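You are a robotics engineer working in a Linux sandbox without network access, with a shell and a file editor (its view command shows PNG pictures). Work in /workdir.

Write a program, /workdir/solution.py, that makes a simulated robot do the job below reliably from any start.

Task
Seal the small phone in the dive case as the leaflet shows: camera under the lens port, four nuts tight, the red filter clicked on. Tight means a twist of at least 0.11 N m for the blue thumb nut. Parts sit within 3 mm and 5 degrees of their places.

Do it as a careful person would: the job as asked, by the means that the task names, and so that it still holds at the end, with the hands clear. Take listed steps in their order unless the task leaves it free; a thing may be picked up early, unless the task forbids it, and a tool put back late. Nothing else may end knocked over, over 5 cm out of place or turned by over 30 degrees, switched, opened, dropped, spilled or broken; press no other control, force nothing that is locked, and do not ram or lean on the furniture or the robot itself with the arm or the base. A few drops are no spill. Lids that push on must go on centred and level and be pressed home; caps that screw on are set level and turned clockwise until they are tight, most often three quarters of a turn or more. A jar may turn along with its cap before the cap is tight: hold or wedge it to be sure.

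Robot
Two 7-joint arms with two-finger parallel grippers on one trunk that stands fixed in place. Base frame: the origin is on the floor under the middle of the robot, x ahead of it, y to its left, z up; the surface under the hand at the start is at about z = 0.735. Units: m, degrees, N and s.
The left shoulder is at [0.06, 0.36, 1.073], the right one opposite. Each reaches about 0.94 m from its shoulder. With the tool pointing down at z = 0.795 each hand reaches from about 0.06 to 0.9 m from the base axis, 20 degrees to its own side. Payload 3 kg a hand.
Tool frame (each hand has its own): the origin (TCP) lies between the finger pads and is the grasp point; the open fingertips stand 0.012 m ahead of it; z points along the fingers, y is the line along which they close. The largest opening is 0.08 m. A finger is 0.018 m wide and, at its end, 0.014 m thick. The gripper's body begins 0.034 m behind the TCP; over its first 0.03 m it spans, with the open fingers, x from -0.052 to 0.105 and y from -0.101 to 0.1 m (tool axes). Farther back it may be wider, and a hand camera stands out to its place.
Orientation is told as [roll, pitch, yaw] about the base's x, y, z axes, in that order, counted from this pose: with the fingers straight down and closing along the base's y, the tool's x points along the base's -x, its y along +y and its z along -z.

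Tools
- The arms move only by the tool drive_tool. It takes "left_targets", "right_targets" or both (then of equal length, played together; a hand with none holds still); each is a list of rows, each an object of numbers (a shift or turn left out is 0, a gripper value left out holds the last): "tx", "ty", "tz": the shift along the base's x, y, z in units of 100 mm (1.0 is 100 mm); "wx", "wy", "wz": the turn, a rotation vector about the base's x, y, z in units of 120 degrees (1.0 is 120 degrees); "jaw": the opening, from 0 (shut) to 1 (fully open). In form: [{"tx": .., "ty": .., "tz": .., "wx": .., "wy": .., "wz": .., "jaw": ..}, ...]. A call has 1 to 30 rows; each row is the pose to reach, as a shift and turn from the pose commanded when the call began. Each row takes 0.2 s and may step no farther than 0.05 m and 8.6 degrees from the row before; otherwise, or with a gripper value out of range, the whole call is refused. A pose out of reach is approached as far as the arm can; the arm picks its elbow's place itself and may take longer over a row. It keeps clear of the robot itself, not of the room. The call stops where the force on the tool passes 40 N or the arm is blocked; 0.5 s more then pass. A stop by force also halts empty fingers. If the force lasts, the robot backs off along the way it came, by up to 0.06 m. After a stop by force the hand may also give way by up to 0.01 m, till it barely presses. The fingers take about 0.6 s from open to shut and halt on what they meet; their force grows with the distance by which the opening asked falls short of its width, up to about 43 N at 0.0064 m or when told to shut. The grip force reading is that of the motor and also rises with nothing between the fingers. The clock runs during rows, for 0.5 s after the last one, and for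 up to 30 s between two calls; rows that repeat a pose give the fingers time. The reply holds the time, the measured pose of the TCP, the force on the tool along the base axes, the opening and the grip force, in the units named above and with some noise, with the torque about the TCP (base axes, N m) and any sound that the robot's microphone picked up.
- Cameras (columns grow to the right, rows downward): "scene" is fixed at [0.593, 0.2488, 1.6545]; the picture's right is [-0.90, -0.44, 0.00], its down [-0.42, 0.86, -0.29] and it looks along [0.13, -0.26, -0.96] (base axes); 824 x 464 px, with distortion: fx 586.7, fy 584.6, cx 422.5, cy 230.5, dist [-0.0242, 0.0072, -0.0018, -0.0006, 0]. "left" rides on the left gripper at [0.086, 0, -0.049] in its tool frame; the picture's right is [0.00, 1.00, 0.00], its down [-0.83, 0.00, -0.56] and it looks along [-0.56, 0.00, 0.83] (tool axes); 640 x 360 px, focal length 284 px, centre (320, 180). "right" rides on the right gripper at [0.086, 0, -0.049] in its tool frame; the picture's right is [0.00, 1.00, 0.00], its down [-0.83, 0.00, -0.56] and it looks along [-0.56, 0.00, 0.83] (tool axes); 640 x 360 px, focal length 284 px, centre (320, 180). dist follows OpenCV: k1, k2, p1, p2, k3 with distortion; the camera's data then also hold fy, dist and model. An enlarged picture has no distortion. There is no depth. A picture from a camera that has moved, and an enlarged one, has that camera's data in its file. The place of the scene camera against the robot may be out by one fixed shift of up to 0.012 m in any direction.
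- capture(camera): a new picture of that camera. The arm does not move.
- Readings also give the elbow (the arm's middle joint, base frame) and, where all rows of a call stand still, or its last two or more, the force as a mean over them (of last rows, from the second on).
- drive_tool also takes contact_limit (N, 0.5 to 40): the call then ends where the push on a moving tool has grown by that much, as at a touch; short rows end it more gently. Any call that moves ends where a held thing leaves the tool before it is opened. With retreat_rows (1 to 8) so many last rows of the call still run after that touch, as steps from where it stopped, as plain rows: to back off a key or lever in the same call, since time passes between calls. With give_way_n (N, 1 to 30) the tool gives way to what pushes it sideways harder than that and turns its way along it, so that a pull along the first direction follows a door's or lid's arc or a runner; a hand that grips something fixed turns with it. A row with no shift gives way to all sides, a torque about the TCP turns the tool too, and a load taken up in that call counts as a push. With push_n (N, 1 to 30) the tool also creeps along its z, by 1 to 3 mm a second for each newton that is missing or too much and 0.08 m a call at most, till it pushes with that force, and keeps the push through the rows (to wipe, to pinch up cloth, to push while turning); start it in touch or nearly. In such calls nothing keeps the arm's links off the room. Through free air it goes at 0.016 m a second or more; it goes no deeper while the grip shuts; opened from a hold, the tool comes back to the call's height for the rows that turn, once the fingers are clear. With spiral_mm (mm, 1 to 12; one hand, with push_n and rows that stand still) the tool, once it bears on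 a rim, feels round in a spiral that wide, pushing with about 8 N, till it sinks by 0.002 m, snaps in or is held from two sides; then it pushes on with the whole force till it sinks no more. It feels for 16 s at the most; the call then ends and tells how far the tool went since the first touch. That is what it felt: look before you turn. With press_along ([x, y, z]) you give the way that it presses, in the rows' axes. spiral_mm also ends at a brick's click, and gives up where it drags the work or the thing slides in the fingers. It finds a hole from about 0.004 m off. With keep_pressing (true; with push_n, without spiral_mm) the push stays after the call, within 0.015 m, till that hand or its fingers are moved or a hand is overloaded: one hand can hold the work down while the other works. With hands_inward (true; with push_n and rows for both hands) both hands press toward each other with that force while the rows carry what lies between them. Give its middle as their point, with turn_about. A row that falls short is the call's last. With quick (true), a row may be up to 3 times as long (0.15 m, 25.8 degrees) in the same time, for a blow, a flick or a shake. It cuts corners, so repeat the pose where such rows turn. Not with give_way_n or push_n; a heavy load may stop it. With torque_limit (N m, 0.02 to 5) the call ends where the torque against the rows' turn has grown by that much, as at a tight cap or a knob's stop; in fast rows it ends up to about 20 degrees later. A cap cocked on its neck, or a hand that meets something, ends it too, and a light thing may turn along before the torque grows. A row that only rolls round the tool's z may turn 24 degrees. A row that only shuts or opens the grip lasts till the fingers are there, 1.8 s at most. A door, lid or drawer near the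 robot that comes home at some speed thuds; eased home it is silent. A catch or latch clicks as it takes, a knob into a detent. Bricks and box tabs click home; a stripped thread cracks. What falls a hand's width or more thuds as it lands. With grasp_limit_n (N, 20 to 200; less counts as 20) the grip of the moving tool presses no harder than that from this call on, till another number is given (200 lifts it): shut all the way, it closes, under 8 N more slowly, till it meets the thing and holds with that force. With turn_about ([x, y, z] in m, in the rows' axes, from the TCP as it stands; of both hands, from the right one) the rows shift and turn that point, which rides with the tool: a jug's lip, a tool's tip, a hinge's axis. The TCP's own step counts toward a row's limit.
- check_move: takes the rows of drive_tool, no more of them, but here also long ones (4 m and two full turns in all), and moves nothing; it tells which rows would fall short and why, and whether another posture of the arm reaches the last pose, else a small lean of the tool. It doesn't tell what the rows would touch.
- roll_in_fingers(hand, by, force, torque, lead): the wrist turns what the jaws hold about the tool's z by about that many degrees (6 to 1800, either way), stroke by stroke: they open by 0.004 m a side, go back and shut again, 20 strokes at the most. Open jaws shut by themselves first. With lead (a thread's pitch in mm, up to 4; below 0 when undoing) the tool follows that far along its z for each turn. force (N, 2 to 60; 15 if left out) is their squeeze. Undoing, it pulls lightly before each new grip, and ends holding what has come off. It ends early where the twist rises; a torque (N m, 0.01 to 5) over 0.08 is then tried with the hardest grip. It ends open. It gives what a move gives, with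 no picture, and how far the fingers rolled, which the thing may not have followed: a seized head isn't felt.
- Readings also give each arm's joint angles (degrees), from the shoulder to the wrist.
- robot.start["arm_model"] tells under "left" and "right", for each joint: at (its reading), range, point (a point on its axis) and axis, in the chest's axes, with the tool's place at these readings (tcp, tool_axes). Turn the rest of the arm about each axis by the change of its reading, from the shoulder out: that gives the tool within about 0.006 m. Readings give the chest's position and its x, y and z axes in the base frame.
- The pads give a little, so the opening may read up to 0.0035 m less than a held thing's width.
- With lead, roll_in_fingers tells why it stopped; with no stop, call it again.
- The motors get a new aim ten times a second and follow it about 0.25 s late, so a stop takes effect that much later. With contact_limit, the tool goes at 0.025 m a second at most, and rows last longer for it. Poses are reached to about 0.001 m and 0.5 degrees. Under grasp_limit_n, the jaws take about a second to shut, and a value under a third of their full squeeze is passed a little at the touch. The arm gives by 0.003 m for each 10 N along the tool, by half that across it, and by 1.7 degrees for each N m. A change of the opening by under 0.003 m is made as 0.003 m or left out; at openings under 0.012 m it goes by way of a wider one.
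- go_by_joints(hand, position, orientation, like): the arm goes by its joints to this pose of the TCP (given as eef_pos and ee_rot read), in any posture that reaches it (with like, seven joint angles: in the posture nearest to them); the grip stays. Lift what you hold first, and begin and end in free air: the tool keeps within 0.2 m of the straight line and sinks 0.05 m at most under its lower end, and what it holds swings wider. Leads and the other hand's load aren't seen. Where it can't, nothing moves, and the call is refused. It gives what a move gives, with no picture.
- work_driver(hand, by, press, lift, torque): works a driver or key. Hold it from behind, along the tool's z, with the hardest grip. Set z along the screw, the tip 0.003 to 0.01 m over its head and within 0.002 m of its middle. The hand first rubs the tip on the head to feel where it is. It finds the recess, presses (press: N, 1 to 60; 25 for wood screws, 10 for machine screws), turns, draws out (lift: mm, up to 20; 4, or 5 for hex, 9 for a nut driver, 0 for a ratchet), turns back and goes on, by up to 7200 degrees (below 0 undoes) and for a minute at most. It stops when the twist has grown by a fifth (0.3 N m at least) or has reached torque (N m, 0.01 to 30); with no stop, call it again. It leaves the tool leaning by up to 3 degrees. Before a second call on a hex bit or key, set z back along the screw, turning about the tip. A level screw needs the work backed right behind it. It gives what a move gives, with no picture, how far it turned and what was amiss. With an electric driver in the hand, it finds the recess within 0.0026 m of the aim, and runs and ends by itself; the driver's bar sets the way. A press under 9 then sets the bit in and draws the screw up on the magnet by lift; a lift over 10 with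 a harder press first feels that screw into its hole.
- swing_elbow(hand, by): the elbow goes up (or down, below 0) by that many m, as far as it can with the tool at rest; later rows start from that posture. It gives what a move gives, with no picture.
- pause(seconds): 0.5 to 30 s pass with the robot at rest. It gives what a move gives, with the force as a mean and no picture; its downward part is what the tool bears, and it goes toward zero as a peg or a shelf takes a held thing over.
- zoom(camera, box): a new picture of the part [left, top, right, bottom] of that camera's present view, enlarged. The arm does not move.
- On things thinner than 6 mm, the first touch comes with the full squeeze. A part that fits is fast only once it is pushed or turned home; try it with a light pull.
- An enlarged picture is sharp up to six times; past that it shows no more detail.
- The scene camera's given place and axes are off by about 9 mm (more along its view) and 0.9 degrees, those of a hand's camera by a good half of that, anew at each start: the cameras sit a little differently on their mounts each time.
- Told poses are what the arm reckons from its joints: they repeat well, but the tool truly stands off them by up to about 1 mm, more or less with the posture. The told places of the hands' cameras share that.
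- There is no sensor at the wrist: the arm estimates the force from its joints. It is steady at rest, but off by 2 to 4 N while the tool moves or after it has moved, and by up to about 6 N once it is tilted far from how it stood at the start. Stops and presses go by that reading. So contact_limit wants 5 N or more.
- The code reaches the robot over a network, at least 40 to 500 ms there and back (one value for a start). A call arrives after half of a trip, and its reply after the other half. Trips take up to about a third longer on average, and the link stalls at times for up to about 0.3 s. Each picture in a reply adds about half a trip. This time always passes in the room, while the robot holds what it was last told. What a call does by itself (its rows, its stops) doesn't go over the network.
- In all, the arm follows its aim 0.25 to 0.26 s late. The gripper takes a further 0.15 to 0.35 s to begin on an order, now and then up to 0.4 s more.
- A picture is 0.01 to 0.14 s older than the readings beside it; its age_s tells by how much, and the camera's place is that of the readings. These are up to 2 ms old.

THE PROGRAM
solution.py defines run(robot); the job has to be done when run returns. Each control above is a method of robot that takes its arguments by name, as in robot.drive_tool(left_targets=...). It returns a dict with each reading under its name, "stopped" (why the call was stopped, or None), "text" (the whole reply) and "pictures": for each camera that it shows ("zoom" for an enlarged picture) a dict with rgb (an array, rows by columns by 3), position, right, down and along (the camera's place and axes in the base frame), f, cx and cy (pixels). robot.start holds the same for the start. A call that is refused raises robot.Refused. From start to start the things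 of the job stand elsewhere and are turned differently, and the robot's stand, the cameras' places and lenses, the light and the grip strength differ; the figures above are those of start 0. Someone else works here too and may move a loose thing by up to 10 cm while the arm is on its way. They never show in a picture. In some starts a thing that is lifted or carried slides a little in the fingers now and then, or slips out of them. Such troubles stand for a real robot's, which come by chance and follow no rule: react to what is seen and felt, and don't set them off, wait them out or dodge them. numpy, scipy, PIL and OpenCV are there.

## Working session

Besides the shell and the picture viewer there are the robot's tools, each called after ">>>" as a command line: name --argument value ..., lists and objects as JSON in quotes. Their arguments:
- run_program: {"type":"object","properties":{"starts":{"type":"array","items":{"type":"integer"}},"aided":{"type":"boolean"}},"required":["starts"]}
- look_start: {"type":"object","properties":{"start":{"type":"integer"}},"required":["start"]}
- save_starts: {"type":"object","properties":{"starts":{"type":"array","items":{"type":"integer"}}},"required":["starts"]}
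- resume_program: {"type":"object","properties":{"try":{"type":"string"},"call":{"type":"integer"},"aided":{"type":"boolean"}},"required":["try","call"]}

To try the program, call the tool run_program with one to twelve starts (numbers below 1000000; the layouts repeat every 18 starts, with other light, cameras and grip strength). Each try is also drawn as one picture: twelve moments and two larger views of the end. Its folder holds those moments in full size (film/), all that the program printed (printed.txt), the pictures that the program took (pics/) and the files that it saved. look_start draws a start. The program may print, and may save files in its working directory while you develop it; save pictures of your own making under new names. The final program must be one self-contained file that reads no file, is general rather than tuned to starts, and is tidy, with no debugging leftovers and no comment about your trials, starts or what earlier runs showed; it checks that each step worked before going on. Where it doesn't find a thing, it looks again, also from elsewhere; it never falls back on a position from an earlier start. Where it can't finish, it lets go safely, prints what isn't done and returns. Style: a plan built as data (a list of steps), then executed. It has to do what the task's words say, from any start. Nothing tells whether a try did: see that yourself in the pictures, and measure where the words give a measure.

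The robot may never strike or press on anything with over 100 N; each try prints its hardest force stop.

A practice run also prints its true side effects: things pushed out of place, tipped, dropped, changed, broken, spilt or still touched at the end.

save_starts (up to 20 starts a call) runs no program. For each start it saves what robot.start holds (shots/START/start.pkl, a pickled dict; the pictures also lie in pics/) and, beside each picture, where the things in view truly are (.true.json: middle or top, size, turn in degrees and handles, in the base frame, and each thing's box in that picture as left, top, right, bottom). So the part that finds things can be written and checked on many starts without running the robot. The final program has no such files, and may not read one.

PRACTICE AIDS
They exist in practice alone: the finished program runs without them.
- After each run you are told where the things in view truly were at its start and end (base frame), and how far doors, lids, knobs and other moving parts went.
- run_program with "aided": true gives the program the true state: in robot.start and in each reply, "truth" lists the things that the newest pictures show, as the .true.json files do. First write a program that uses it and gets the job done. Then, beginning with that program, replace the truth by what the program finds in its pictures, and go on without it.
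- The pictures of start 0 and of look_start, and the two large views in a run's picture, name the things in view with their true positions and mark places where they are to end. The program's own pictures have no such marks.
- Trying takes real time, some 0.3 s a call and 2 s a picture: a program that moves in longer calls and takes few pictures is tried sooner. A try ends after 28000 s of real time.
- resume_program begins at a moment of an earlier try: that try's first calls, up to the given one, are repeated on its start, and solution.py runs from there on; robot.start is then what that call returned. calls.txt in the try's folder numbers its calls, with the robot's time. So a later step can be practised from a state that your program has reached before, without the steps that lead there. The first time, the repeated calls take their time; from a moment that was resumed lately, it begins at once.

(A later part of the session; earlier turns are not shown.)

```bash
cd /workdir && wc -l src/*.py && cat src/f_job.py
```

```text
  165 src/a_geo.py
  145 src/b_shapes.py
  210 src/c_vision.py
  228 src/d_arm.py
  140 src/e_bench.py
  556 src/f_job.py
 1444 total
# --------------------------------------------------------------------------------------- job

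ATTEMPTS = 12
PROOF_TORQUE = 0.14
LOOKOUTS = [((0.55, 0.28, 1.08), 0), ((0.60, 0.05, 1.05), -5), ((0.42, 0.10, 1.08), 20), ((0.42, 0.20, 1.20), 8)]
# The housing is best worked on crosswise before the robot, so that each hand has one end of it.
WORKPLACE = level([0.46, 0, 0], -90)
# Other things are put down or dragged toward the middle of both hands' reach.
MIDDLE = (0.56, 0)
# A view is the wrist's twist, the hand's pitch, the camera's distance as a share of the usual one,
# and how many millimetres aside it looks.
TWO_VIEWS = [(-45, -10, 1.05, 0), (45, 0, 1.0, 0)]
SIX_VIEWS = [(90, 10, 1.0, -45), (45, -20, 0.85, -40), (0, 15, 0.8, 60), (0, -15, 1.1, 60),
             (-45, 20, 0.9, -45), (-90, 0, 1.0, -30)]
SIGHT = turn([0, -29 * DEG, 0]) @ UP
PITCHES = np.arange(-180, 180, 7.5)
ANYWHERE = spread((20, 20, 20), (15, 15, 15))
LEVEL = spread((4, 4, 1), (0.15, 0.15, 2))
AS_IT_LAY = spread((3, 3, 0.03), (0.05, 0.05, 2))
IN_THE_FINGERS = spread((1.5, 0.5, 1.5), (0.3, 3, 0.5))
MOUNT = spread((5, 5, 5), (0.6, 0.6, 0.6))
Grasp = namedtuple("Grasp", "cost arm pose above way width opening final")


class Job:
    """The steps of the job and the skills that they are made of."""

    def __init__(self, robot):
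        link = Link(robot)
        self.arms = [Arm(link, "left"), Arm(link, "right")]
        self.bench = Bench()
        self.attempt, self.random, self.case_brought = 0, np.random.default_rng(0), False

    def vary(self, scale):
        """A change to make a repeated attempt differ from the first."""
        return self.random.uniform(-1, 1, np.shape(scale)) * scale * min(self.attempt, 1)

    # Moving

    def nearer_arm(self, thing):
        return min(self.arms, key=lambda arm: dist(arm.shoulder, thing.pose[:3, 3]))

    def cross(self, arm, goal, gap=None):
        """Rises clear of the things on the table, passes over them and comes down at a pose. A glide
        sags and swings, so the way is divided into as many legs as it takes to keep clear."""
        clearance = (7 if arm.load else 15) * MM

        def raised(T, spare=10 * MM):
            return shifted(T, UP * self.bench.rise(arm.extent(T), clearance + spare))

        if dist(raised(arm.aim), arm.aim) > MM:
            arm.move(raised(arm.aim))
        if gap is not None and abs(gap - arm.gap) > MM:
            arm.jaws(gap)
        end = raised(goal)
        for legs in range(1, 8):
            postures = arm.stops(end, legs, lambda T: raised(T, legs * 5 * MM))
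            path = arm.sweep(postures)
            strays = path[:, :3, 3] - np.linspace(arm.aim[:3, 3], end[:3, 3], len(path))
            if (strays[:, 2].min() > -0.04 and abs(strays).max() < 0.14
                    and not self.bench.rise(stack(*map(arm.extent, path)), clearance)):
                break
        for T, angles in zip([*map(arm.forward, postures[1:-1]), end], postures[1:]):
            arm.glide(T, angles)
        if dist(end, goal) > 0:
            arm.move(goal)

    def make_way(self, arm):
        for other in self.arms:
            if other is not arm and dist(other.aim, other.home) > 0.03:
                self.cross(other, other.home)

    def travel(self, arm, goal, gap=None):
        self.make_way(arm)
        self.cross(arm, goal, gap)

    # Looking

    def survey(self):
        shots = []
        for arm, ((x, y, z), pitch) in product(self.arms, LOOKOUTS):
            where = np.array([x, y * arm.sign, z]) + self.vary([0.05, 0.05, 0.04])
            self.travel(arm, tool(where, self.vary(20)) @ pitched(pitch), 15 * MM)
            shots.append(arm.look())
        self.bench.note(shots)

    def viewpoint(self, arm, thing, twist, pitch, share, aside):
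        """A tool pose from which the camera sees a thing, leaning toward the shoulder as far as it must."""
        target = thing.body.mean(0)
        distance = share * (0.14 + 0.36 * np.ptp(thing.kind.body[:, 0]))
        yaw = arm.easy_yaw(thing.pose) + twist * arm.sign + self.vary(20)
        axis = unit(np.cross(UP, arm.shoulder - target))
        options = []
        for lean, back in product(range(0, 61, 6), (1, 1.25, 1.6, 2)):
            T = tool(target, yaw, axis * lean * DEG) @ pitched(pitch + self.vary(4))
            T = T @ pose([0, aside * MM, 0] - CAMERA[:3, 3] - back * distance * SIGHT)
            options.append(Option(2 * arm.strain(T) + lean / 20 + 4 * (back - 1), T))
        for option in islice(cheapest(options, lambda o: self.bench.rise(arm.extent(o.pose)) / (5 * MM)), 6):
            if arm.can_reach(option.pose):
                return option.pose
        return None

    def look(self, arm, thing, margin):
        """A picture of a thing, in which what may stand before it is masked."""
        shot = arm.look(thing.body, margin)
        for other in self.bench.things:
            on_top = thing is self.bench.case and other.seated is not None and other.kind is not PHONE
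            if on_top or other is arm.load and other is not thing:
                for shape in other.kind.opaque:
                    shot.hide(place(other.pose, shape))
        return shot

    def pictures(self, arm, views, *things):
        """For each thing its pictures from several views, which are aimed at the first."""
        self.make_way(arm)
        shots = []
        for view in views:
            goal = self.viewpoint(arm, things[0], *view)
            if goal is not None:
                self.cross(arm, goal)
                shots.append([self.look(arm, thing, (30 if self.attempt else 20) * MM) for thing in things])
        if len(shots) < 2:
            raise Setback(f"the {arm.side} camera cannot get to see the {things[0].kind.name}")
        return list(zip(*shots))

    def accept(self, thing, fit):
        if fit.quality < 0.38:
            self.bench.misses.append(thing.pose)
            raise Setback(f"the {thing.kind.name} is not seen where it should be")
        thing.pose = fit.pose

    def locate(self, thing, arm):
        """Finds a thing exactly. A round one looks alike from both sides, and keeps its top where it was."""
        top = thing.pose[:3, 2]
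        shots, = self.pictures(arm, TWO_VIEWS, thing)
        self.accept(thing, find_part(shots, thing.kind, thing.pose, ANYWHERE))
        thing.pose = self.bench.lying(thing)
        if thing.kind.round and thing.pose[:3, 2] @ top < 0:
            thing.pose = thing.pose @ pitched(180)

    def glance(self, thing, arm, spreads):
        """Corrects a thing's pose by a picture from where the hand stands."""
        shot = self.look(arm, thing, 8 * MM)
        self.accept(thing, fit_edges([shot], thing.kind.edges, thing.pose, spreads, 5 * MM))

    def measure(self, thing, arm):
        """A part's pose in the housing's frame."""
        case = self.bench.case
        if thing.seated is not None:
            thing.pose = case.pose @ thing.seated
        close, wide = self.pictures(arm, TWO_VIEWS, thing, case)
        self.accept(case, fit_edges(wide, CASE_RIM, case.pose, LEVEL, 8 * MM))
        self.accept(thing, find_part(close, thing.kind, thing.pose, ANYWHERE))
        case.pose = levelled(case.pose, 2)
        return inverse(case.pose) @ thing.pose

    def feel_height(self, arm):
        """The height at which the empty housing stands, felt on its floor with the closed fingertips."""
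        case, above = self.bench.case, 20 * MM
        start = tool(case.pose[:3, 3] + UP * (FLOOR * MM + TIP + above), arm.easy_yaw(case.pose))
        self.travel(arm, start, 0)
        error = arm.feel(-UP * (above + 10 * MM), 7) - 10 * MM
        arm.move(start)
        if abs(error) > 8 * MM:
            raise Setback("the housing's floor is not felt where it should be")
        return case.pose[2, 3] + error

    def calibrate(self, by_touch):
        """Finds how each camera sits on its mount, and the table's height, from views round the housing."""
        case = self.bench.case
        for arm in sorted(self.arms, key=lambda arm: -arm.sign * case.pose[1, 3]):
            shots, = self.pictures(arm, SIX_VIEWS, case)
            fit = find_part(shots, case.kind, case.pose, np.r_[ANYWHERE, MOUNT])
            self.accept(case, fit)
            if by_touch:
                case.pose[2, 3] = self.feel_height(arm)
                fit = fit_edges(shots, case.kind.edges, case.pose, np.r_[AS_IT_LAY, MOUNT], 8 * MM)
                self.accept(case, fit)
            case.pose, arm.mount = levelled(case.pose, 2), fit.mount
            surface = self.bench.support(case.pose[None, :3, 3])
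            if surface and tilt_of(case.pose) < 0.1:
                self.bench.table += 0.6 * (case.pose[2, 3] - surface)

    # Handling

    def grasps(self, thing, seat):
        """The ways to grasp a thing. Those that cannot take it straight to its seat cost more, and those
        that leave the fingers hardly any play are left out in every other attempt."""
        kind = thing.kind
        for arm, grip, pitch in product(self.arms, kind.grips, PITCHES):
            T = thing.pose @ grip.frame @ pitched(pitch)
            if T[2, 2] > -0.3:
                continue
            onward = 0.0 if seat is None else arm.strain(self.seat_pose(seat) @ grip.frame)
            if kind.round:
                onward = arm.strain(tool(self.seat_pose(seat)[:3, 3], arm.easy_yaw(self.seat_pose(seat))))
            final = grip.final and pitch == 0 and onward < np.inf
            cost = (grip.cost + 0.5 * (arm is not self.nearer_arm(thing)) + tilt_of(T) / 60 + self.vary(0.7)
                    + (onward if final else 5 + abs(pitch) / 90 + abs(pitch - np.clip(pitch, -22.5, 45)) / 15))
            down = UP if final else unit(T[2, :3] * [-1, 0, -1])
            for rank, bite in enumerate(kind.bites):
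                G = T @ pose(-down * (TIP * down[2] + 9 * MM * abs(down[0]) - bite * MM))
                strain, above = arm.strain(G), G @ pose(-down * 35 * MM)
                for play, risk in ((12, 0.0), (7, 1.0), (3.5, 2.5))[:3 - self.attempt % 2]:
                    yield Grasp(cost + strain + 0.9 * rank + risk, arm, G, above, G[:3, :3] @ down,
                                grip.width, grip.width + play * MM, final)

    def choose_grasp(self, thing, seat):
        """The best grasp that is clear of other things and within reach, or None."""
        refused = []
        for grasp in cheapest(list(self.grasps(thing, seat)), lambda g: self.bench.hazard(g.pose, g.opening)):
            if not any(g.arm is grasp.arm and dist(g.pose, grasp.pose) < 0.1 for g in refused):
                self.make_way(grasp.arm)
                if grasp.arm.can_reach(grasp.above) and grasp.arm.can_reach(grasp.pose):
                    return grasp
                refused.append(grasp)
            if len(refused) > 100:
                break
        return None

    def ways_out(self, arm, thing, start):
        """The poses to which a tool may drag a thing. It should come clear without running into anything."""
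        before = self.bench.room(thing, thing.pose)
        for way in compass(15, yaw_of(self.bench.board)):
            bump = 0
            for length in np.arange(15, 200, 15) * MM:
                T, end = shifted(start, way * length), shifted(thing.pose, way * length)
                room = self.bench.room(thing, end)
                bump = max(bump, (np.minimum(before, 0) - room).max() / (2 * MM),
                           self.bench.hazard(T, 0, thing) + arm.strain(T))
                crowding = np.clip(1 - room / (30 * MM), 0, 1).sum()
                yield Option(bump + 6 * crowding + (length + dist(end[:2, 3], MIDDLE)) / 0.1 + self.vary(0.5), T)

    def drag(self, thing, seat):
        """Presses on a thing with the closed fingertips and drags it into the open. A phone that lies
        askew in the housing is dragged by the end that is farther from its place."""
        arm, top = self.nearer_arm(thing), np.ptp(thing.kind.body[:, 2]) / 2 + TIP
        start = tool(thing.body.mean(0) + UP * top, arm.easy_yaw(thing.pose))
        if seat is PHONE_SEAT and apart(thing.pose, self.seat_pose(seat)) < 25 * MM:
            seated = self.seat_pose(seat)
            seated = level(seated[:3, 3], nearest_heading(yaw_of(seated), yaw_of(thing.pose)))
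            ends = [(place(thing.pose, end), place(seated, end)) for end in (at(25, 4.5), at(-25, 4.5))]
            here, there = max(ends, key=lambda pair: dist(pair[0][:2], pair[1][:2]))
            start[:3, 3], shift = here + UP * top, (there - here) * [1.2, 1.2, 0]
        else:
            shift = (min(self.ways_out(arm, thing, start), key=lambda option: option.cost).pose - start)[:3, 3]
        self.travel(arm, shifted(start, UP * 20 * MM), 0)
        if arm.feel(-UP * 30 * MM, 7):
            arm.press(8)
            arm.follow(arm.route([shifted(arm.aim, shift)], 3 * MM), push_n=8, contact_limit=14)

    def pick_up(self, thing, seat=None):
        """Finds a thing exactly, grasps it and lifts it; gives the grasp."""
        self.locate(thing, self.nearer_arm(thing))
        if any(apart(thing.pose, other.pose) < 9 * MM and other.kind is thing.kind
               for other in self.bench.assembled.values()):
            self.bench.misses.append(thing.pose)
            raise Setback(f"that {thing.kind.name} is already in place")
        grasp = self.choose_grasp(thing, seat)
        if grasp is None:
            self.drag(thing, seat)
            raise Setback(f"no hand could grasp the {thing.kind.name} as it lay")
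        arm, held = grasp.arm, inverse(grasp.pose) @ thing.pose
        self.cross(arm, grasp.above, grasp.opening)
        self.glance(thing, arm, AS_IT_LAY if thing.kind.round else LEVEL)
        goal = (shifted(grasp.pose, thing.pose[:3, 3] - place(grasp.pose, held[:3, 3])) if thing.kind.round
                else thing.pose @ inverse(held))
        arm.settle(shifted(goal, -grasp.way * 16 * MM))
        if arm.feel(grasp.way * 16 * MM, 8) > 2 * MM:
            raise Setback(f"the fingers met something on the way to the {thing.kind.name}")
        held[:3, 3] += place(inverse(arm.tcp), goal[:3, 3]) * [1, 0, 1]
        arm.jaws(0)
        if arm.gap < 5 * MM or grasp.final and not -4.5 * MM < arm.gap - grasp.width < 2 * MM:
            arm.jaws(grasp.opening)
            raise Setback(f"the fingers did not close squarely on the {thing.kind.name}")
        arm.load, arm.held = thing, pose(held[:3, 3], TOOL_DOWN) if grasp.final and thing.kind.round else held
        arm.move(shifted(arm.aim, -grasp.way * 20 * MM), step=6 * MM)
        return grasp

    def places(self, arm):
        """The tool poses at which the load would stand on a surface, as upright as the hand allows."""
        thing, bench = arm.load, self.bench
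        lowest = {pitch: arm.extent(tool() @ pitched(pitch))[:, 2] for pitch in PITCHES}
        pitch = min((pitch for pitch, z in lowest.items() if z[:len(HAND)].min() > z[len(HAND):].min() + 3 * MM),
                    key=lambda pitch: angle((tool() @ pitched(pitch) @ arm.held)[:3, 2], UP) + abs(pitch) / 20)
        for spot, yaw in product(bench.spots(), range(0, 360, 30)):
            T = tool(spot, yaw) @ pitched(pitch)
            T = shifted(T, (spot - place(T, arm.held[:3, 3])) * [1, 1, 0])
            surface = bench.support(place(T @ arm.held, thing.kind.body * (2 if thing.kind.round else 1)))
            if surface:
                T[2, 3] = surface - lowest[pitch].min()
                yield Option(arm.strain(T) + self.awkwardness(thing, T @ arm.held) + self.vary(0.3), T)

    def awkwardness(self, thing, T):
        """The cost of a thing's place. Phone and lid can be taken best if they lie lengthwise."""
        if thing is self.bench.case:
            return apart(T, WORKPLACE) / 0.1 + abs(wrap(yaw_of(T) - yaw_of(WORKPLACE))) / 15
        return dist(T[:2, 3], MIDDLE) / 0.1 + (0 if thing.kind.round else 4 * abs(T[1, 0]))

    def put_down(self, arm):
        thing = arm.load
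        opening = min(arm.gap + 12 * MM, WIDEST)

        def crowding(option):
            room = self.bench.room(thing, option.pose @ arm.held).min()
            if room < 10 * MM:
                return np.inf
            hazard = self.bench.hazard(shifted(option.pose, UP * 2 * MM), opening, thing)
            return 3 * np.exp(-room / (15 * MM)) + hazard

        self.make_way(arm)
        goal = next((option.pose for option in islice(cheapest(list(self.places(arm)), crowding), 40)
                     if arm.can_reach(option.pose)), None)
        if goal is None:
            raise Setback(f"there is no place to put the {thing.kind.name} down")
        self.cross(arm, shifted(goal, UP * 20 * MM))
        arm.feel(-UP * 24 * MM, 7)
        self.release(arm, opening)
        thing.pose = goal @ arm.held

    def release(self, arm, opening):
        arm.load = None
        arm.jaws(opening)
        arm.move(shifted(arm.aim, UP * 25 * MM), step=6 * MM)

    def let_go(self):
        """Opens the hands that carry nothing, puts down what the others hold and draws them back."""
        for arm in self.arms:
            if not arm.load and arm.gap < 26 * MM:
                arm.jaws(28 * MM)
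        for arm in sorted(self.arms, key=lambda arm: arm.load is not None):
            try:
                if arm.load:
                    self.put_down(arm)
            except Setback:
                if arm.load:
                    arm.feel(-UP * (arm.extent(arm.aim)[:, 2].min() - self.bench.table + 4 * MM), 7)
                    self.release(arm, min(arm.gap + 6 * MM, WIDEST))
            self.cross(arm, arm.home)

    def recover(self):
        self.let_go()
        self.survey()
        if self.case_brought:
            self.bring_case()

    # Assembling

    def bring_case(self):
        """Finds the housing and, while it is empty, sees to it that it stands level at the workplace."""
        case = self.bench.case
        self.locate(case, self.nearer_arm(case))
        if not self.bench.assembled and (tilt_of(case.pose) > 0.1 or self.awkwardness(case, case.pose) > 1.5):
            self.put_down(self.pick_up(case).arm)
            self.locate(case, self.nearer_arm(case))
            if tilt_of(case.pose) > 0.1:
                raise Setback("the housing does not stand level")
        self.case_brought = True

    def seat_pose(self, seat):
        """Where a part belongs. The filter belongs on the lid's port, wherever the lid sits."""
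        offset = self.bench.assembled["lid"].seated[:3, 3] * [1, 1, 0] if seat is FILTER_SEAT else 0
        return self.bench.case.pose @ pose(np.array(seat.place) * MM + offset)

    def fetch(self, thing, seat):
        """Gets a part into a final grip, laying it down better first if need be; gives the arm."""
        for _ in range(6):
            grasp = self.pick_up(thing, seat)
            if grasp.final:
                return grasp.arm
            self.put_down(grasp.arm)
        raise Setback(f"the {seat.kind.name} does not come to lie where it can be taken well")

    def set_in(self, thing, seat):
        """Carries a part to its seat and lowers it in; gives the arm that did so."""
        bench, arm = self.bench, self.fetch(thing, seat)

        def goal(yaw, height=0.0):
            return self.seat_pose(seat) @ level(UP * height * MM, yaw) @ inverse(arm.held)

        yaw = min(range(0, 360, 15) if seat.kind.round else [0],
                  key=lambda yaw: arm.strain(goal(yaw)) + bench.hazard(goal(yaw), seat.opening * MM, thing)
                  + dist(place(goal(yaw), CAMERA[:3, 3]), bench.case.pose[:3, 3]) / -0.1)
        self.travel(arm, goal(yaw, seat.hover))
        self.glance(thing, arm, IN_THE_FINGERS)
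        arm.held = inverse(arm.tcp) @ thing.pose
        self.glance(bench.case, arm, LEVEL)
        if tilt_of(goal(yaw)) > 8:
            raise Setback(f"the {thing.kind.name} has turned in the fingers")
        arm.settle(goal(yaw, seat.depth + 4))
        arm.feel(-UP * (seat.depth + 6) * MM, 7)
        for search in ({}, {"spiral_mm": 3}):
            if (arm.tcp - goal(yaw))[2, 3] > 2 * MM:
                arm.press(8, **search)
        if (arm.tcp - goal(yaw))[2, 3] > 0.7 * seat.depth * MM:
            raise Setback(f"the {thing.kind.name} does not go in")
        self.release(arm, seat.opening * MM)
        thing.pose = self.seat_pose(seat)
        return arm

    def insert(self, seat):
        """Sees to it that a part sits in its seat. One that comes to lie there upside down is turned over."""
        bench = self.bench
        if bench.case.kind is CASE:
            bench.case.kind = FILLED_CASE
        thing = bench.choose(seat.kind, self.seat_pose(seat))
        arm = self.nearer_arm(thing)
        for _ in range(4):
            if apart(thing.pose, self.seat_pose(seat)) < 35 * MM:
                seated = self.measure(thing, arm)
                x, y, z = seated[:3, 3] / MM - [*seat.place[:2], seat.inverted]
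                if np.hypot(x, y) < 6 and abs(z) < 2 and tilt_of(seated) < 15:
                    thing.pose = level(thing.pose[:3, 3]) @ pitched(180)
                elif self.sits(seated, seat):
                    bench.loose.remove(thing)
                    thing.seated, bench.assembled[seat.name] = seated, thing
                    if seat is LID_SEAT:
                        bench.case.kind = CLOSED_CASE
                    return
            arm = self.set_in(thing, seat)
        raise Setback(f"the {thing.kind.name} does not sit in its place")

    def sits(self, seated, seat):
        x, y, z = seated[:3, 3] / MM - seat.place
        if seat.kind.round:
            return np.hypot(x, y) < 3 and z < 2
        return np.hypot(x, y) < 2.5 and z < 1.5 and tilt_of(seated) < 5 and abs(yaw_of(seated)) < 3

    def nut_grip(self, seat, yaw):
        """The tool pose at which the fingers straddle a nut on its stud."""
        x, y, _ = np.array(seat.place) * MM
        z = max(self.bench.assembled[seat.name].seated[2, 3], NUT_DOWN * MM) + TIP - 2.5 * MM
        return tool(place(self.bench.case.pose, [x, y, z]), yaw)

    def aim_at_nut(self, arm, seat, yaw):
        """Goes above a nut on its stud; gives the exact pose to grip it."""
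        self.travel(arm, shifted(self.nut_grip(seat, yaw), UP * seat.hover * MM), seat.opening * MM)
        self.glance(self.bench.case, arm, LEVEL)
        return self.nut_grip(seat, yaw)

    def straddle(self, arm, goal):
        arm.settle(shifted(goal, UP * 14 * MM))
        if arm.feel(-UP * 14 * MM, 8) > 2 * MM:
            raise Setback("the fingers met something on the way to a nut")

    def screw_down(self, seat):
        """Spins a nut down its stud, with a grip too light to turn the housing along."""
        nut = self.bench.assembled[seat.name]
        arm = self.nearer_arm(nut)
        for _ in range(7):
            self.straddle(arm, self.aim_at_nut(arm, seat, arm.easy_yaw(nut.pose) + 70))
            rolled, met = arm.roll(760, 10, 0.08, THREAD)
            nut.seated = shifted(nut.seated, -UP * rolled / 360 * THREAD * MM)
            if met or nut.seated[2, 3] < NUT_DOWN * MM:
                nut.seated = self.measure(nut, arm)
                if met and nut.seated[2, 3] < (NUT_DOWN + 0.8) * MM:
                    return
        raise Setback("the nut does not go down")

    def cage(self, arm, goal):
        """A pose in which the hand leans back from a nut's grip and keeps the nut between its fingers."""
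        poses = [shifted(backed(backed(goal, -TIP) @ level(yaw=yaw) @ pitched(-26), TIP), UP * 3 * MM)
                 for yaw in (0, 10, -10, 20, -20, 30, -30)]
        return max(poses, key=lambda T: min(arm.slack(T), 8))

    def tighten(self, *seats):
        """Tightens two opposite nuts, one with each hand. Meanwhile the other hand leans out of the
        way and cages the other nut between its fingers, so that the housing cannot turn along."""
        seats = sorted(seats, key=lambda seat: -self.seat_pose(seat)[1, 3])
        yaws = bearing((self.seat_pose(seats[0]) - self.seat_pose(seats[1]))[:, 3]) + self.vary([15, 15]) + [180, 0]
        goals = [self.aim_at_nut(*entry) for entry in zip(self.arms, seats, yaws)]
        cages = [self.cage(*entry) for entry in zip(self.arms, goals)]
        for arm, cage in zip(self.arms[::-1], cages[::-1]):
            self.cross(arm, shifted(cage, UP * 25 * MM))
            self.straddle(arm, cage)
        for arm, other, goal, cage in zip(self.arms, self.arms[::-1], goals, cages):
            other.jaws(21 * MM)
            arm.move(goal, step=4 * MM, gap=28 * MM)
            self.twist(arm, goal)
            arm.move(goal, cage, step=4 * MM, gap=28 * MM)
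        self.let_go()

    def twist(self, arm, goal):
        """Turns a nut until it has stood the proof torque three times running. Between the proofs
        it gets a firm stroke, with a grip that slips before the thread can come to harm."""
        start, proofs = goal @ level(yaw=-22), 0
        for _ in range(14):
            arm.settle(start)
            proofs = proofs + 1 if arm.roll(45, 60, PROOF_TORQUE, THREAD)[1] else 0
            if proofs == 3:
                return
            arm.settle(start)
            arm.jaws(0, grasp_limit_n=26)
            arm.move(arm.aim @ level(yaw=45))
            arm.jaws(26 * MM)
        raise Setback("the nut does not get tight")

    def click(self, seat):
        """Presses on the filter with the closed fingertips until it clicks."""
        thing = self.bench.assembled[seat.name]
        arm = self.nearer_arm(thing)
        top = thing.seated[:3, 3] + UP * (thing.kind.body[:, 2].max() + TIP)
        self.travel(arm, tool(place(self.bench.case.pose, top + UP * seat.hover * MM), arm.easy_yaw(thing.pose)), 0)
        self.glance(self.bench.case, arm, LEVEL)
        arm.settle(tool(place(self.bench.case.pose, top + UP * 6 * MM), arm.easy_yaw(thing.pose)))
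        arm.feel(-UP * 10 * MM, 7)
        clicked = any(arm.press(force) for force in (15, 20, 25, 30))
        arm.move(shifted(arm.aim, UP * 25 * MM), step=6 * MM)
        thing.seated = self.measure(thing, arm)
        if not self.sits(thing.seated, seat) or not clicked and thing.seated[2, 3] > (FILTER_DOWN + 0.6) * MM:
            raise Setback("the filter does not click on")


Step = namedtuple("Step", "task action arguments")
PLAN = [
    Step("find the housing", Job.survey, ()),
    Step("calibrate the cameras", Job.calibrate, [False]),
    Step("find the parts", Job.survey, ()),
    Step("bring the housing within reach of both hands", Job.bring_case, ()),
    Step("calibrate the cameras at the place of work", Job.calibrate, [True]),
    Step("lay the phone in, camera at the port's end", Job.insert, [PHONE_SEAT]),
    Step("put the lid on, port over the camera", Job.insert, [LID_SEAT]),
    *[step for seat in NUT_SEATS for step in (Step(f"set {seat.name} on its stud", Job.insert, [seat]),
                                              Step(f"screw {seat.name} down", Job.screw_down, [seat]))],
    Step("tighten nuts 1 and 2", Job.tighten, NUT_SEATS[:2]),
    Step("tighten nuts 3 and 4", Job.tighten, NUT_SEATS[2:]),
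    Step("set the filter on the port", Job.insert, [FILTER_SEAT]),
    Step("click the filter on", Job.click, [FILTER_SEAT]),
    Step("draw the hands back", Job.let_go, ()),
]


def carry_out(job, step):
    """Does a step, looking over the table anew after each setback; tells whether it worked."""
    for job.attempt in range(ATTEMPTS):
        try:
            if job.attempt:
                job.recover()
            step.action(job, *step.arguments)
            return True
        except Setback as setback:
            print(f"Setback at '{step.task}': {setback}")
    return False


def run(robot):
    job = Job(robot)
    for k, step in enumerate(PLAN):
        if not carry_out(job, step):
            try:
                job.let_go()
            except Setback as setback:
                print(f"The hands are not clear: {setback}")
            print("Not done: " + "; ".join(step.task for step in PLAN[k:]))
            return
    print("Done: the phone is sealed in, four nuts are tight and the filter is clicked on.")
```

```bash
cd /workdir && cat src/e_bench.py
```

```text
# ------------------------------------------------------------------------------------- bench

# Places in the board's frame. Things are set down on the board or on the table before it
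# (x from, x to, half width, height). The leaflet stands behind the board and leans back.
SURFACES = [(-130, 130, 255, BOARD_HEIGHT), (-355, -142, 280, 0)]
LEAFLET_FOOT, LEAFLET_SLOPE = 150 * MM, 1.4
TALLEST = 45 * MM
LAYERS = np.arange(0, 31, 10) * MM
ROUGHLY = spread((4, 4, 4), (0.2, 0.2, 3))


class Thing:
    """A part. Once it is assembled, seated is its pose in the housing's frame."""

    def __init__(self, kind, T):
        self.kind, self.pose, self.seated = kind, T, None

    @property
    def body(self):
        return place(self.pose, self.kind.body)


class Bench:
    """What is known of the table, the board and the parts. misses are places where a part was sought in vain."""

    def __init__(self):
        self.table, self.board, self.case = 0.735, None, None
        self.loose, self.assembled, self.misses = [], {}, []

    @property
    def things(self):
        for thing in self.assembled.values():
            thing.pose = self.case.pose @ thing.seated
        return [self.case, *self.assembled.values(), *self.loose]

    def sightings(self, shots, kind):
        """The poses at which the pictures show things of a kind round the board, the likeliest first.
        A thing lies at the height at which the lines of sight to it agree best."""
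        z = self.table + BOARD_HEIGHT * MM + kind.patch.middle[2] - kind.body[:, 2].min()
        rays = [(shot.eye[:3, 3], T) for shot in shots for T in patches(shot, kind.patch, z)
                if (abs(place(inverse(self.board), T[:3, 3])[:2] / MM - [-110, 0]) < [290, 400]).all()]
        found = []
        while rays:
            points = np.array([[T[:3, 3] + (eye - T[:3, 3]) * height / (eye[2] - z) for eye, T in rays]
                               for height in LAYERS])
            gaps = np.linalg.norm(points[:, None] - points[:, :, None], axis=3) / MM
            agreement = 1 - gaps / (15 + kind.patch.width / 5)
            scores = np.maximum(agreement, 0).sum(2) - LAYERS[:, None] / 0.1
            layer, k = np.unravel_index(scores.argmax(), scores.shape)
            group = agreement[layer, k] > 0
            T = level(points[layer, group].mean(0), yaw_of(rays[k][1]))
            found.append(Option(3 * self.doubt(T) - group.sum(), T @ pose(-kind.patch.middle)))
            rays = list(compress(rays, ~group))
        return [option.pose for option in cheapest(found)]

    def doubt(self, T):
        return sum(apart(T, miss) < 25 * MM for miss in self.misses)

    def spot_case(self, shots):
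        """Keeps the housing's pose unless the pictures show its outline better elsewhere."""
        seen = self.sightings(shots, self.case.kind if self.case else CASE)[:4]
        if self.case is None:
            if not seen:
                raise Setback("the housing is not to be seen")
            self.case = Thing(CASE, seen[0])
        case, mark = self.case, self.case.kind.patch.middle
        guesses = [case.pose] + [level(place(T, mark), nearest_heading(yaw_of(T), yaw_of(case.pose))) @ pose(-mark)
                                 for T in seen]
        case.pose = max(guesses, key=lambda T: fit_edges(shots, CASE_RIM[:1], T, ROUGHLY, 8 * MM).quality
                        + 0.05 * (T is case.pose))

    def note(self, shots):
        """Notes where the pictures show the board and the parts. A part that they miss stays where it was."""
        board = find_board(shots, self.table)
        if board.quality > 0.22:
            self.board = levelled(board.pose, 5)
        if self.board is None:
            raise Setback("the board is not to be seen")
        self.spot_case(shots)
        fixed = [thing for thing in self.things if thing.seated is not None]
        for kind in (PHONE, LID, NUT, FILTER):
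            same = [thing for thing in fixed if thing.kind is kind]
            seen = [T for T in self.sightings(shots, kind) if all(apart(T, thing.pose) > 22 * MM for thing in same)]
            seen = seen if kind is NUT else seen[:1 - len(same)]
            if seen:
                self.loose = [thing for thing in self.loose if thing.kind is not kind]
                self.loose += [Thing(kind, T) for T in seen]

    def choose(self, kind, T):
        """The loose thing of a kind to take next: the one nearest to a pose."""
        things = [thing for thing in self.loose if thing.kind is kind]
        if not things:
            raise Setback(f"no loose {kind.name} is to be seen")
        return min(things, key=lambda thing: 0.2 * self.doubt(thing.pose) + apart(thing.pose, T))

    def support(self, points):
        """The height of the surface that lies under all of the points, or None."""
        x, y, _ = (place(inverse(self.board), points) / MM).T
        return next((self.table + height * MM for near, far, half, height in SURFACES
                     if near < x.min() and x.max() < far and abs(y).max() < half), None)

    def lying(self, thing):
        """A thing's pose, set exactly level if it is nearly so, or if it is too low on a surface to be tilted."""
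        surface = self.support(thing.body)
        flat = surface and abs(thing.pose[2, 3] + thing.kind.body[:, 2].min() - surface) < 2 * MM
        if thing.kind.round:
            return levelled(thing.pose, 25 if flat else 200 / thing.kind.patch.width)
        return levelled(thing.pose, 4 if flat else 2)

    def spots(self):
        return place(self.board, grid(range(-330, 100, 20), range(-240, 241, 30), [0]))

    def leaflet_height(self, points):
        return self.table + (place(inverse(self.board), points)[:, 0] - LEAFLET_FOOT) * LEAFLET_SLOPE

    def rise(self, points, margin=0.0):
        """By how much the points must be raised to pass over everything with a margin."""
        tops = self.table + TALLEST
        if self.board is not None:
            tops = np.maximum(self.leaflet_height(points), tops)
        return max(float((tops + margin - points[:, 2]).max()), 0.0)

    def hazard(self, T, opening, ignore=None):
        """The cost of the open hand's nearness to things at a pose: infinite if it would touch one."""
        points = place(T, stack(HAND, *fingers(opening)))
        margin = np.r_[np.full(len(HAND), 2 * MM), np.zeros(2 * len(FINGER))]
        points[:, 2] -= margin
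        gaps = np.array([points[:, 2].min() - self.table, distance_to([BOARD_SOLID], self.board, points)]
                        + [distance_to(thing.kind.solids, thing.pose, points)
                           for thing in self.things if thing is not ignore])
        overhang = max((self.leaflet_height(points) - points[:, 2])[:len(HAND)].max(), 0)
        return np.inf if gaps.min() < 0.7 * MM else float(2 * np.exp(-gaps / (3 * MM)).sum() + overhang / (10 * MM))

    def room(self, thing, T):
        """The distances from a thing at a pose to the board and to the other things; 1 for what lies under it."""
        body = place(T, thing.kind.body)
        others = [place(self.board, BOARD_BODY)] + [other.body for other in self.things if other is not thing]
        return np.array([space(body, other) if other[:, 2].max() > body[:, 2].min() + 2.5 * MM else 1
                         for other in others])
```

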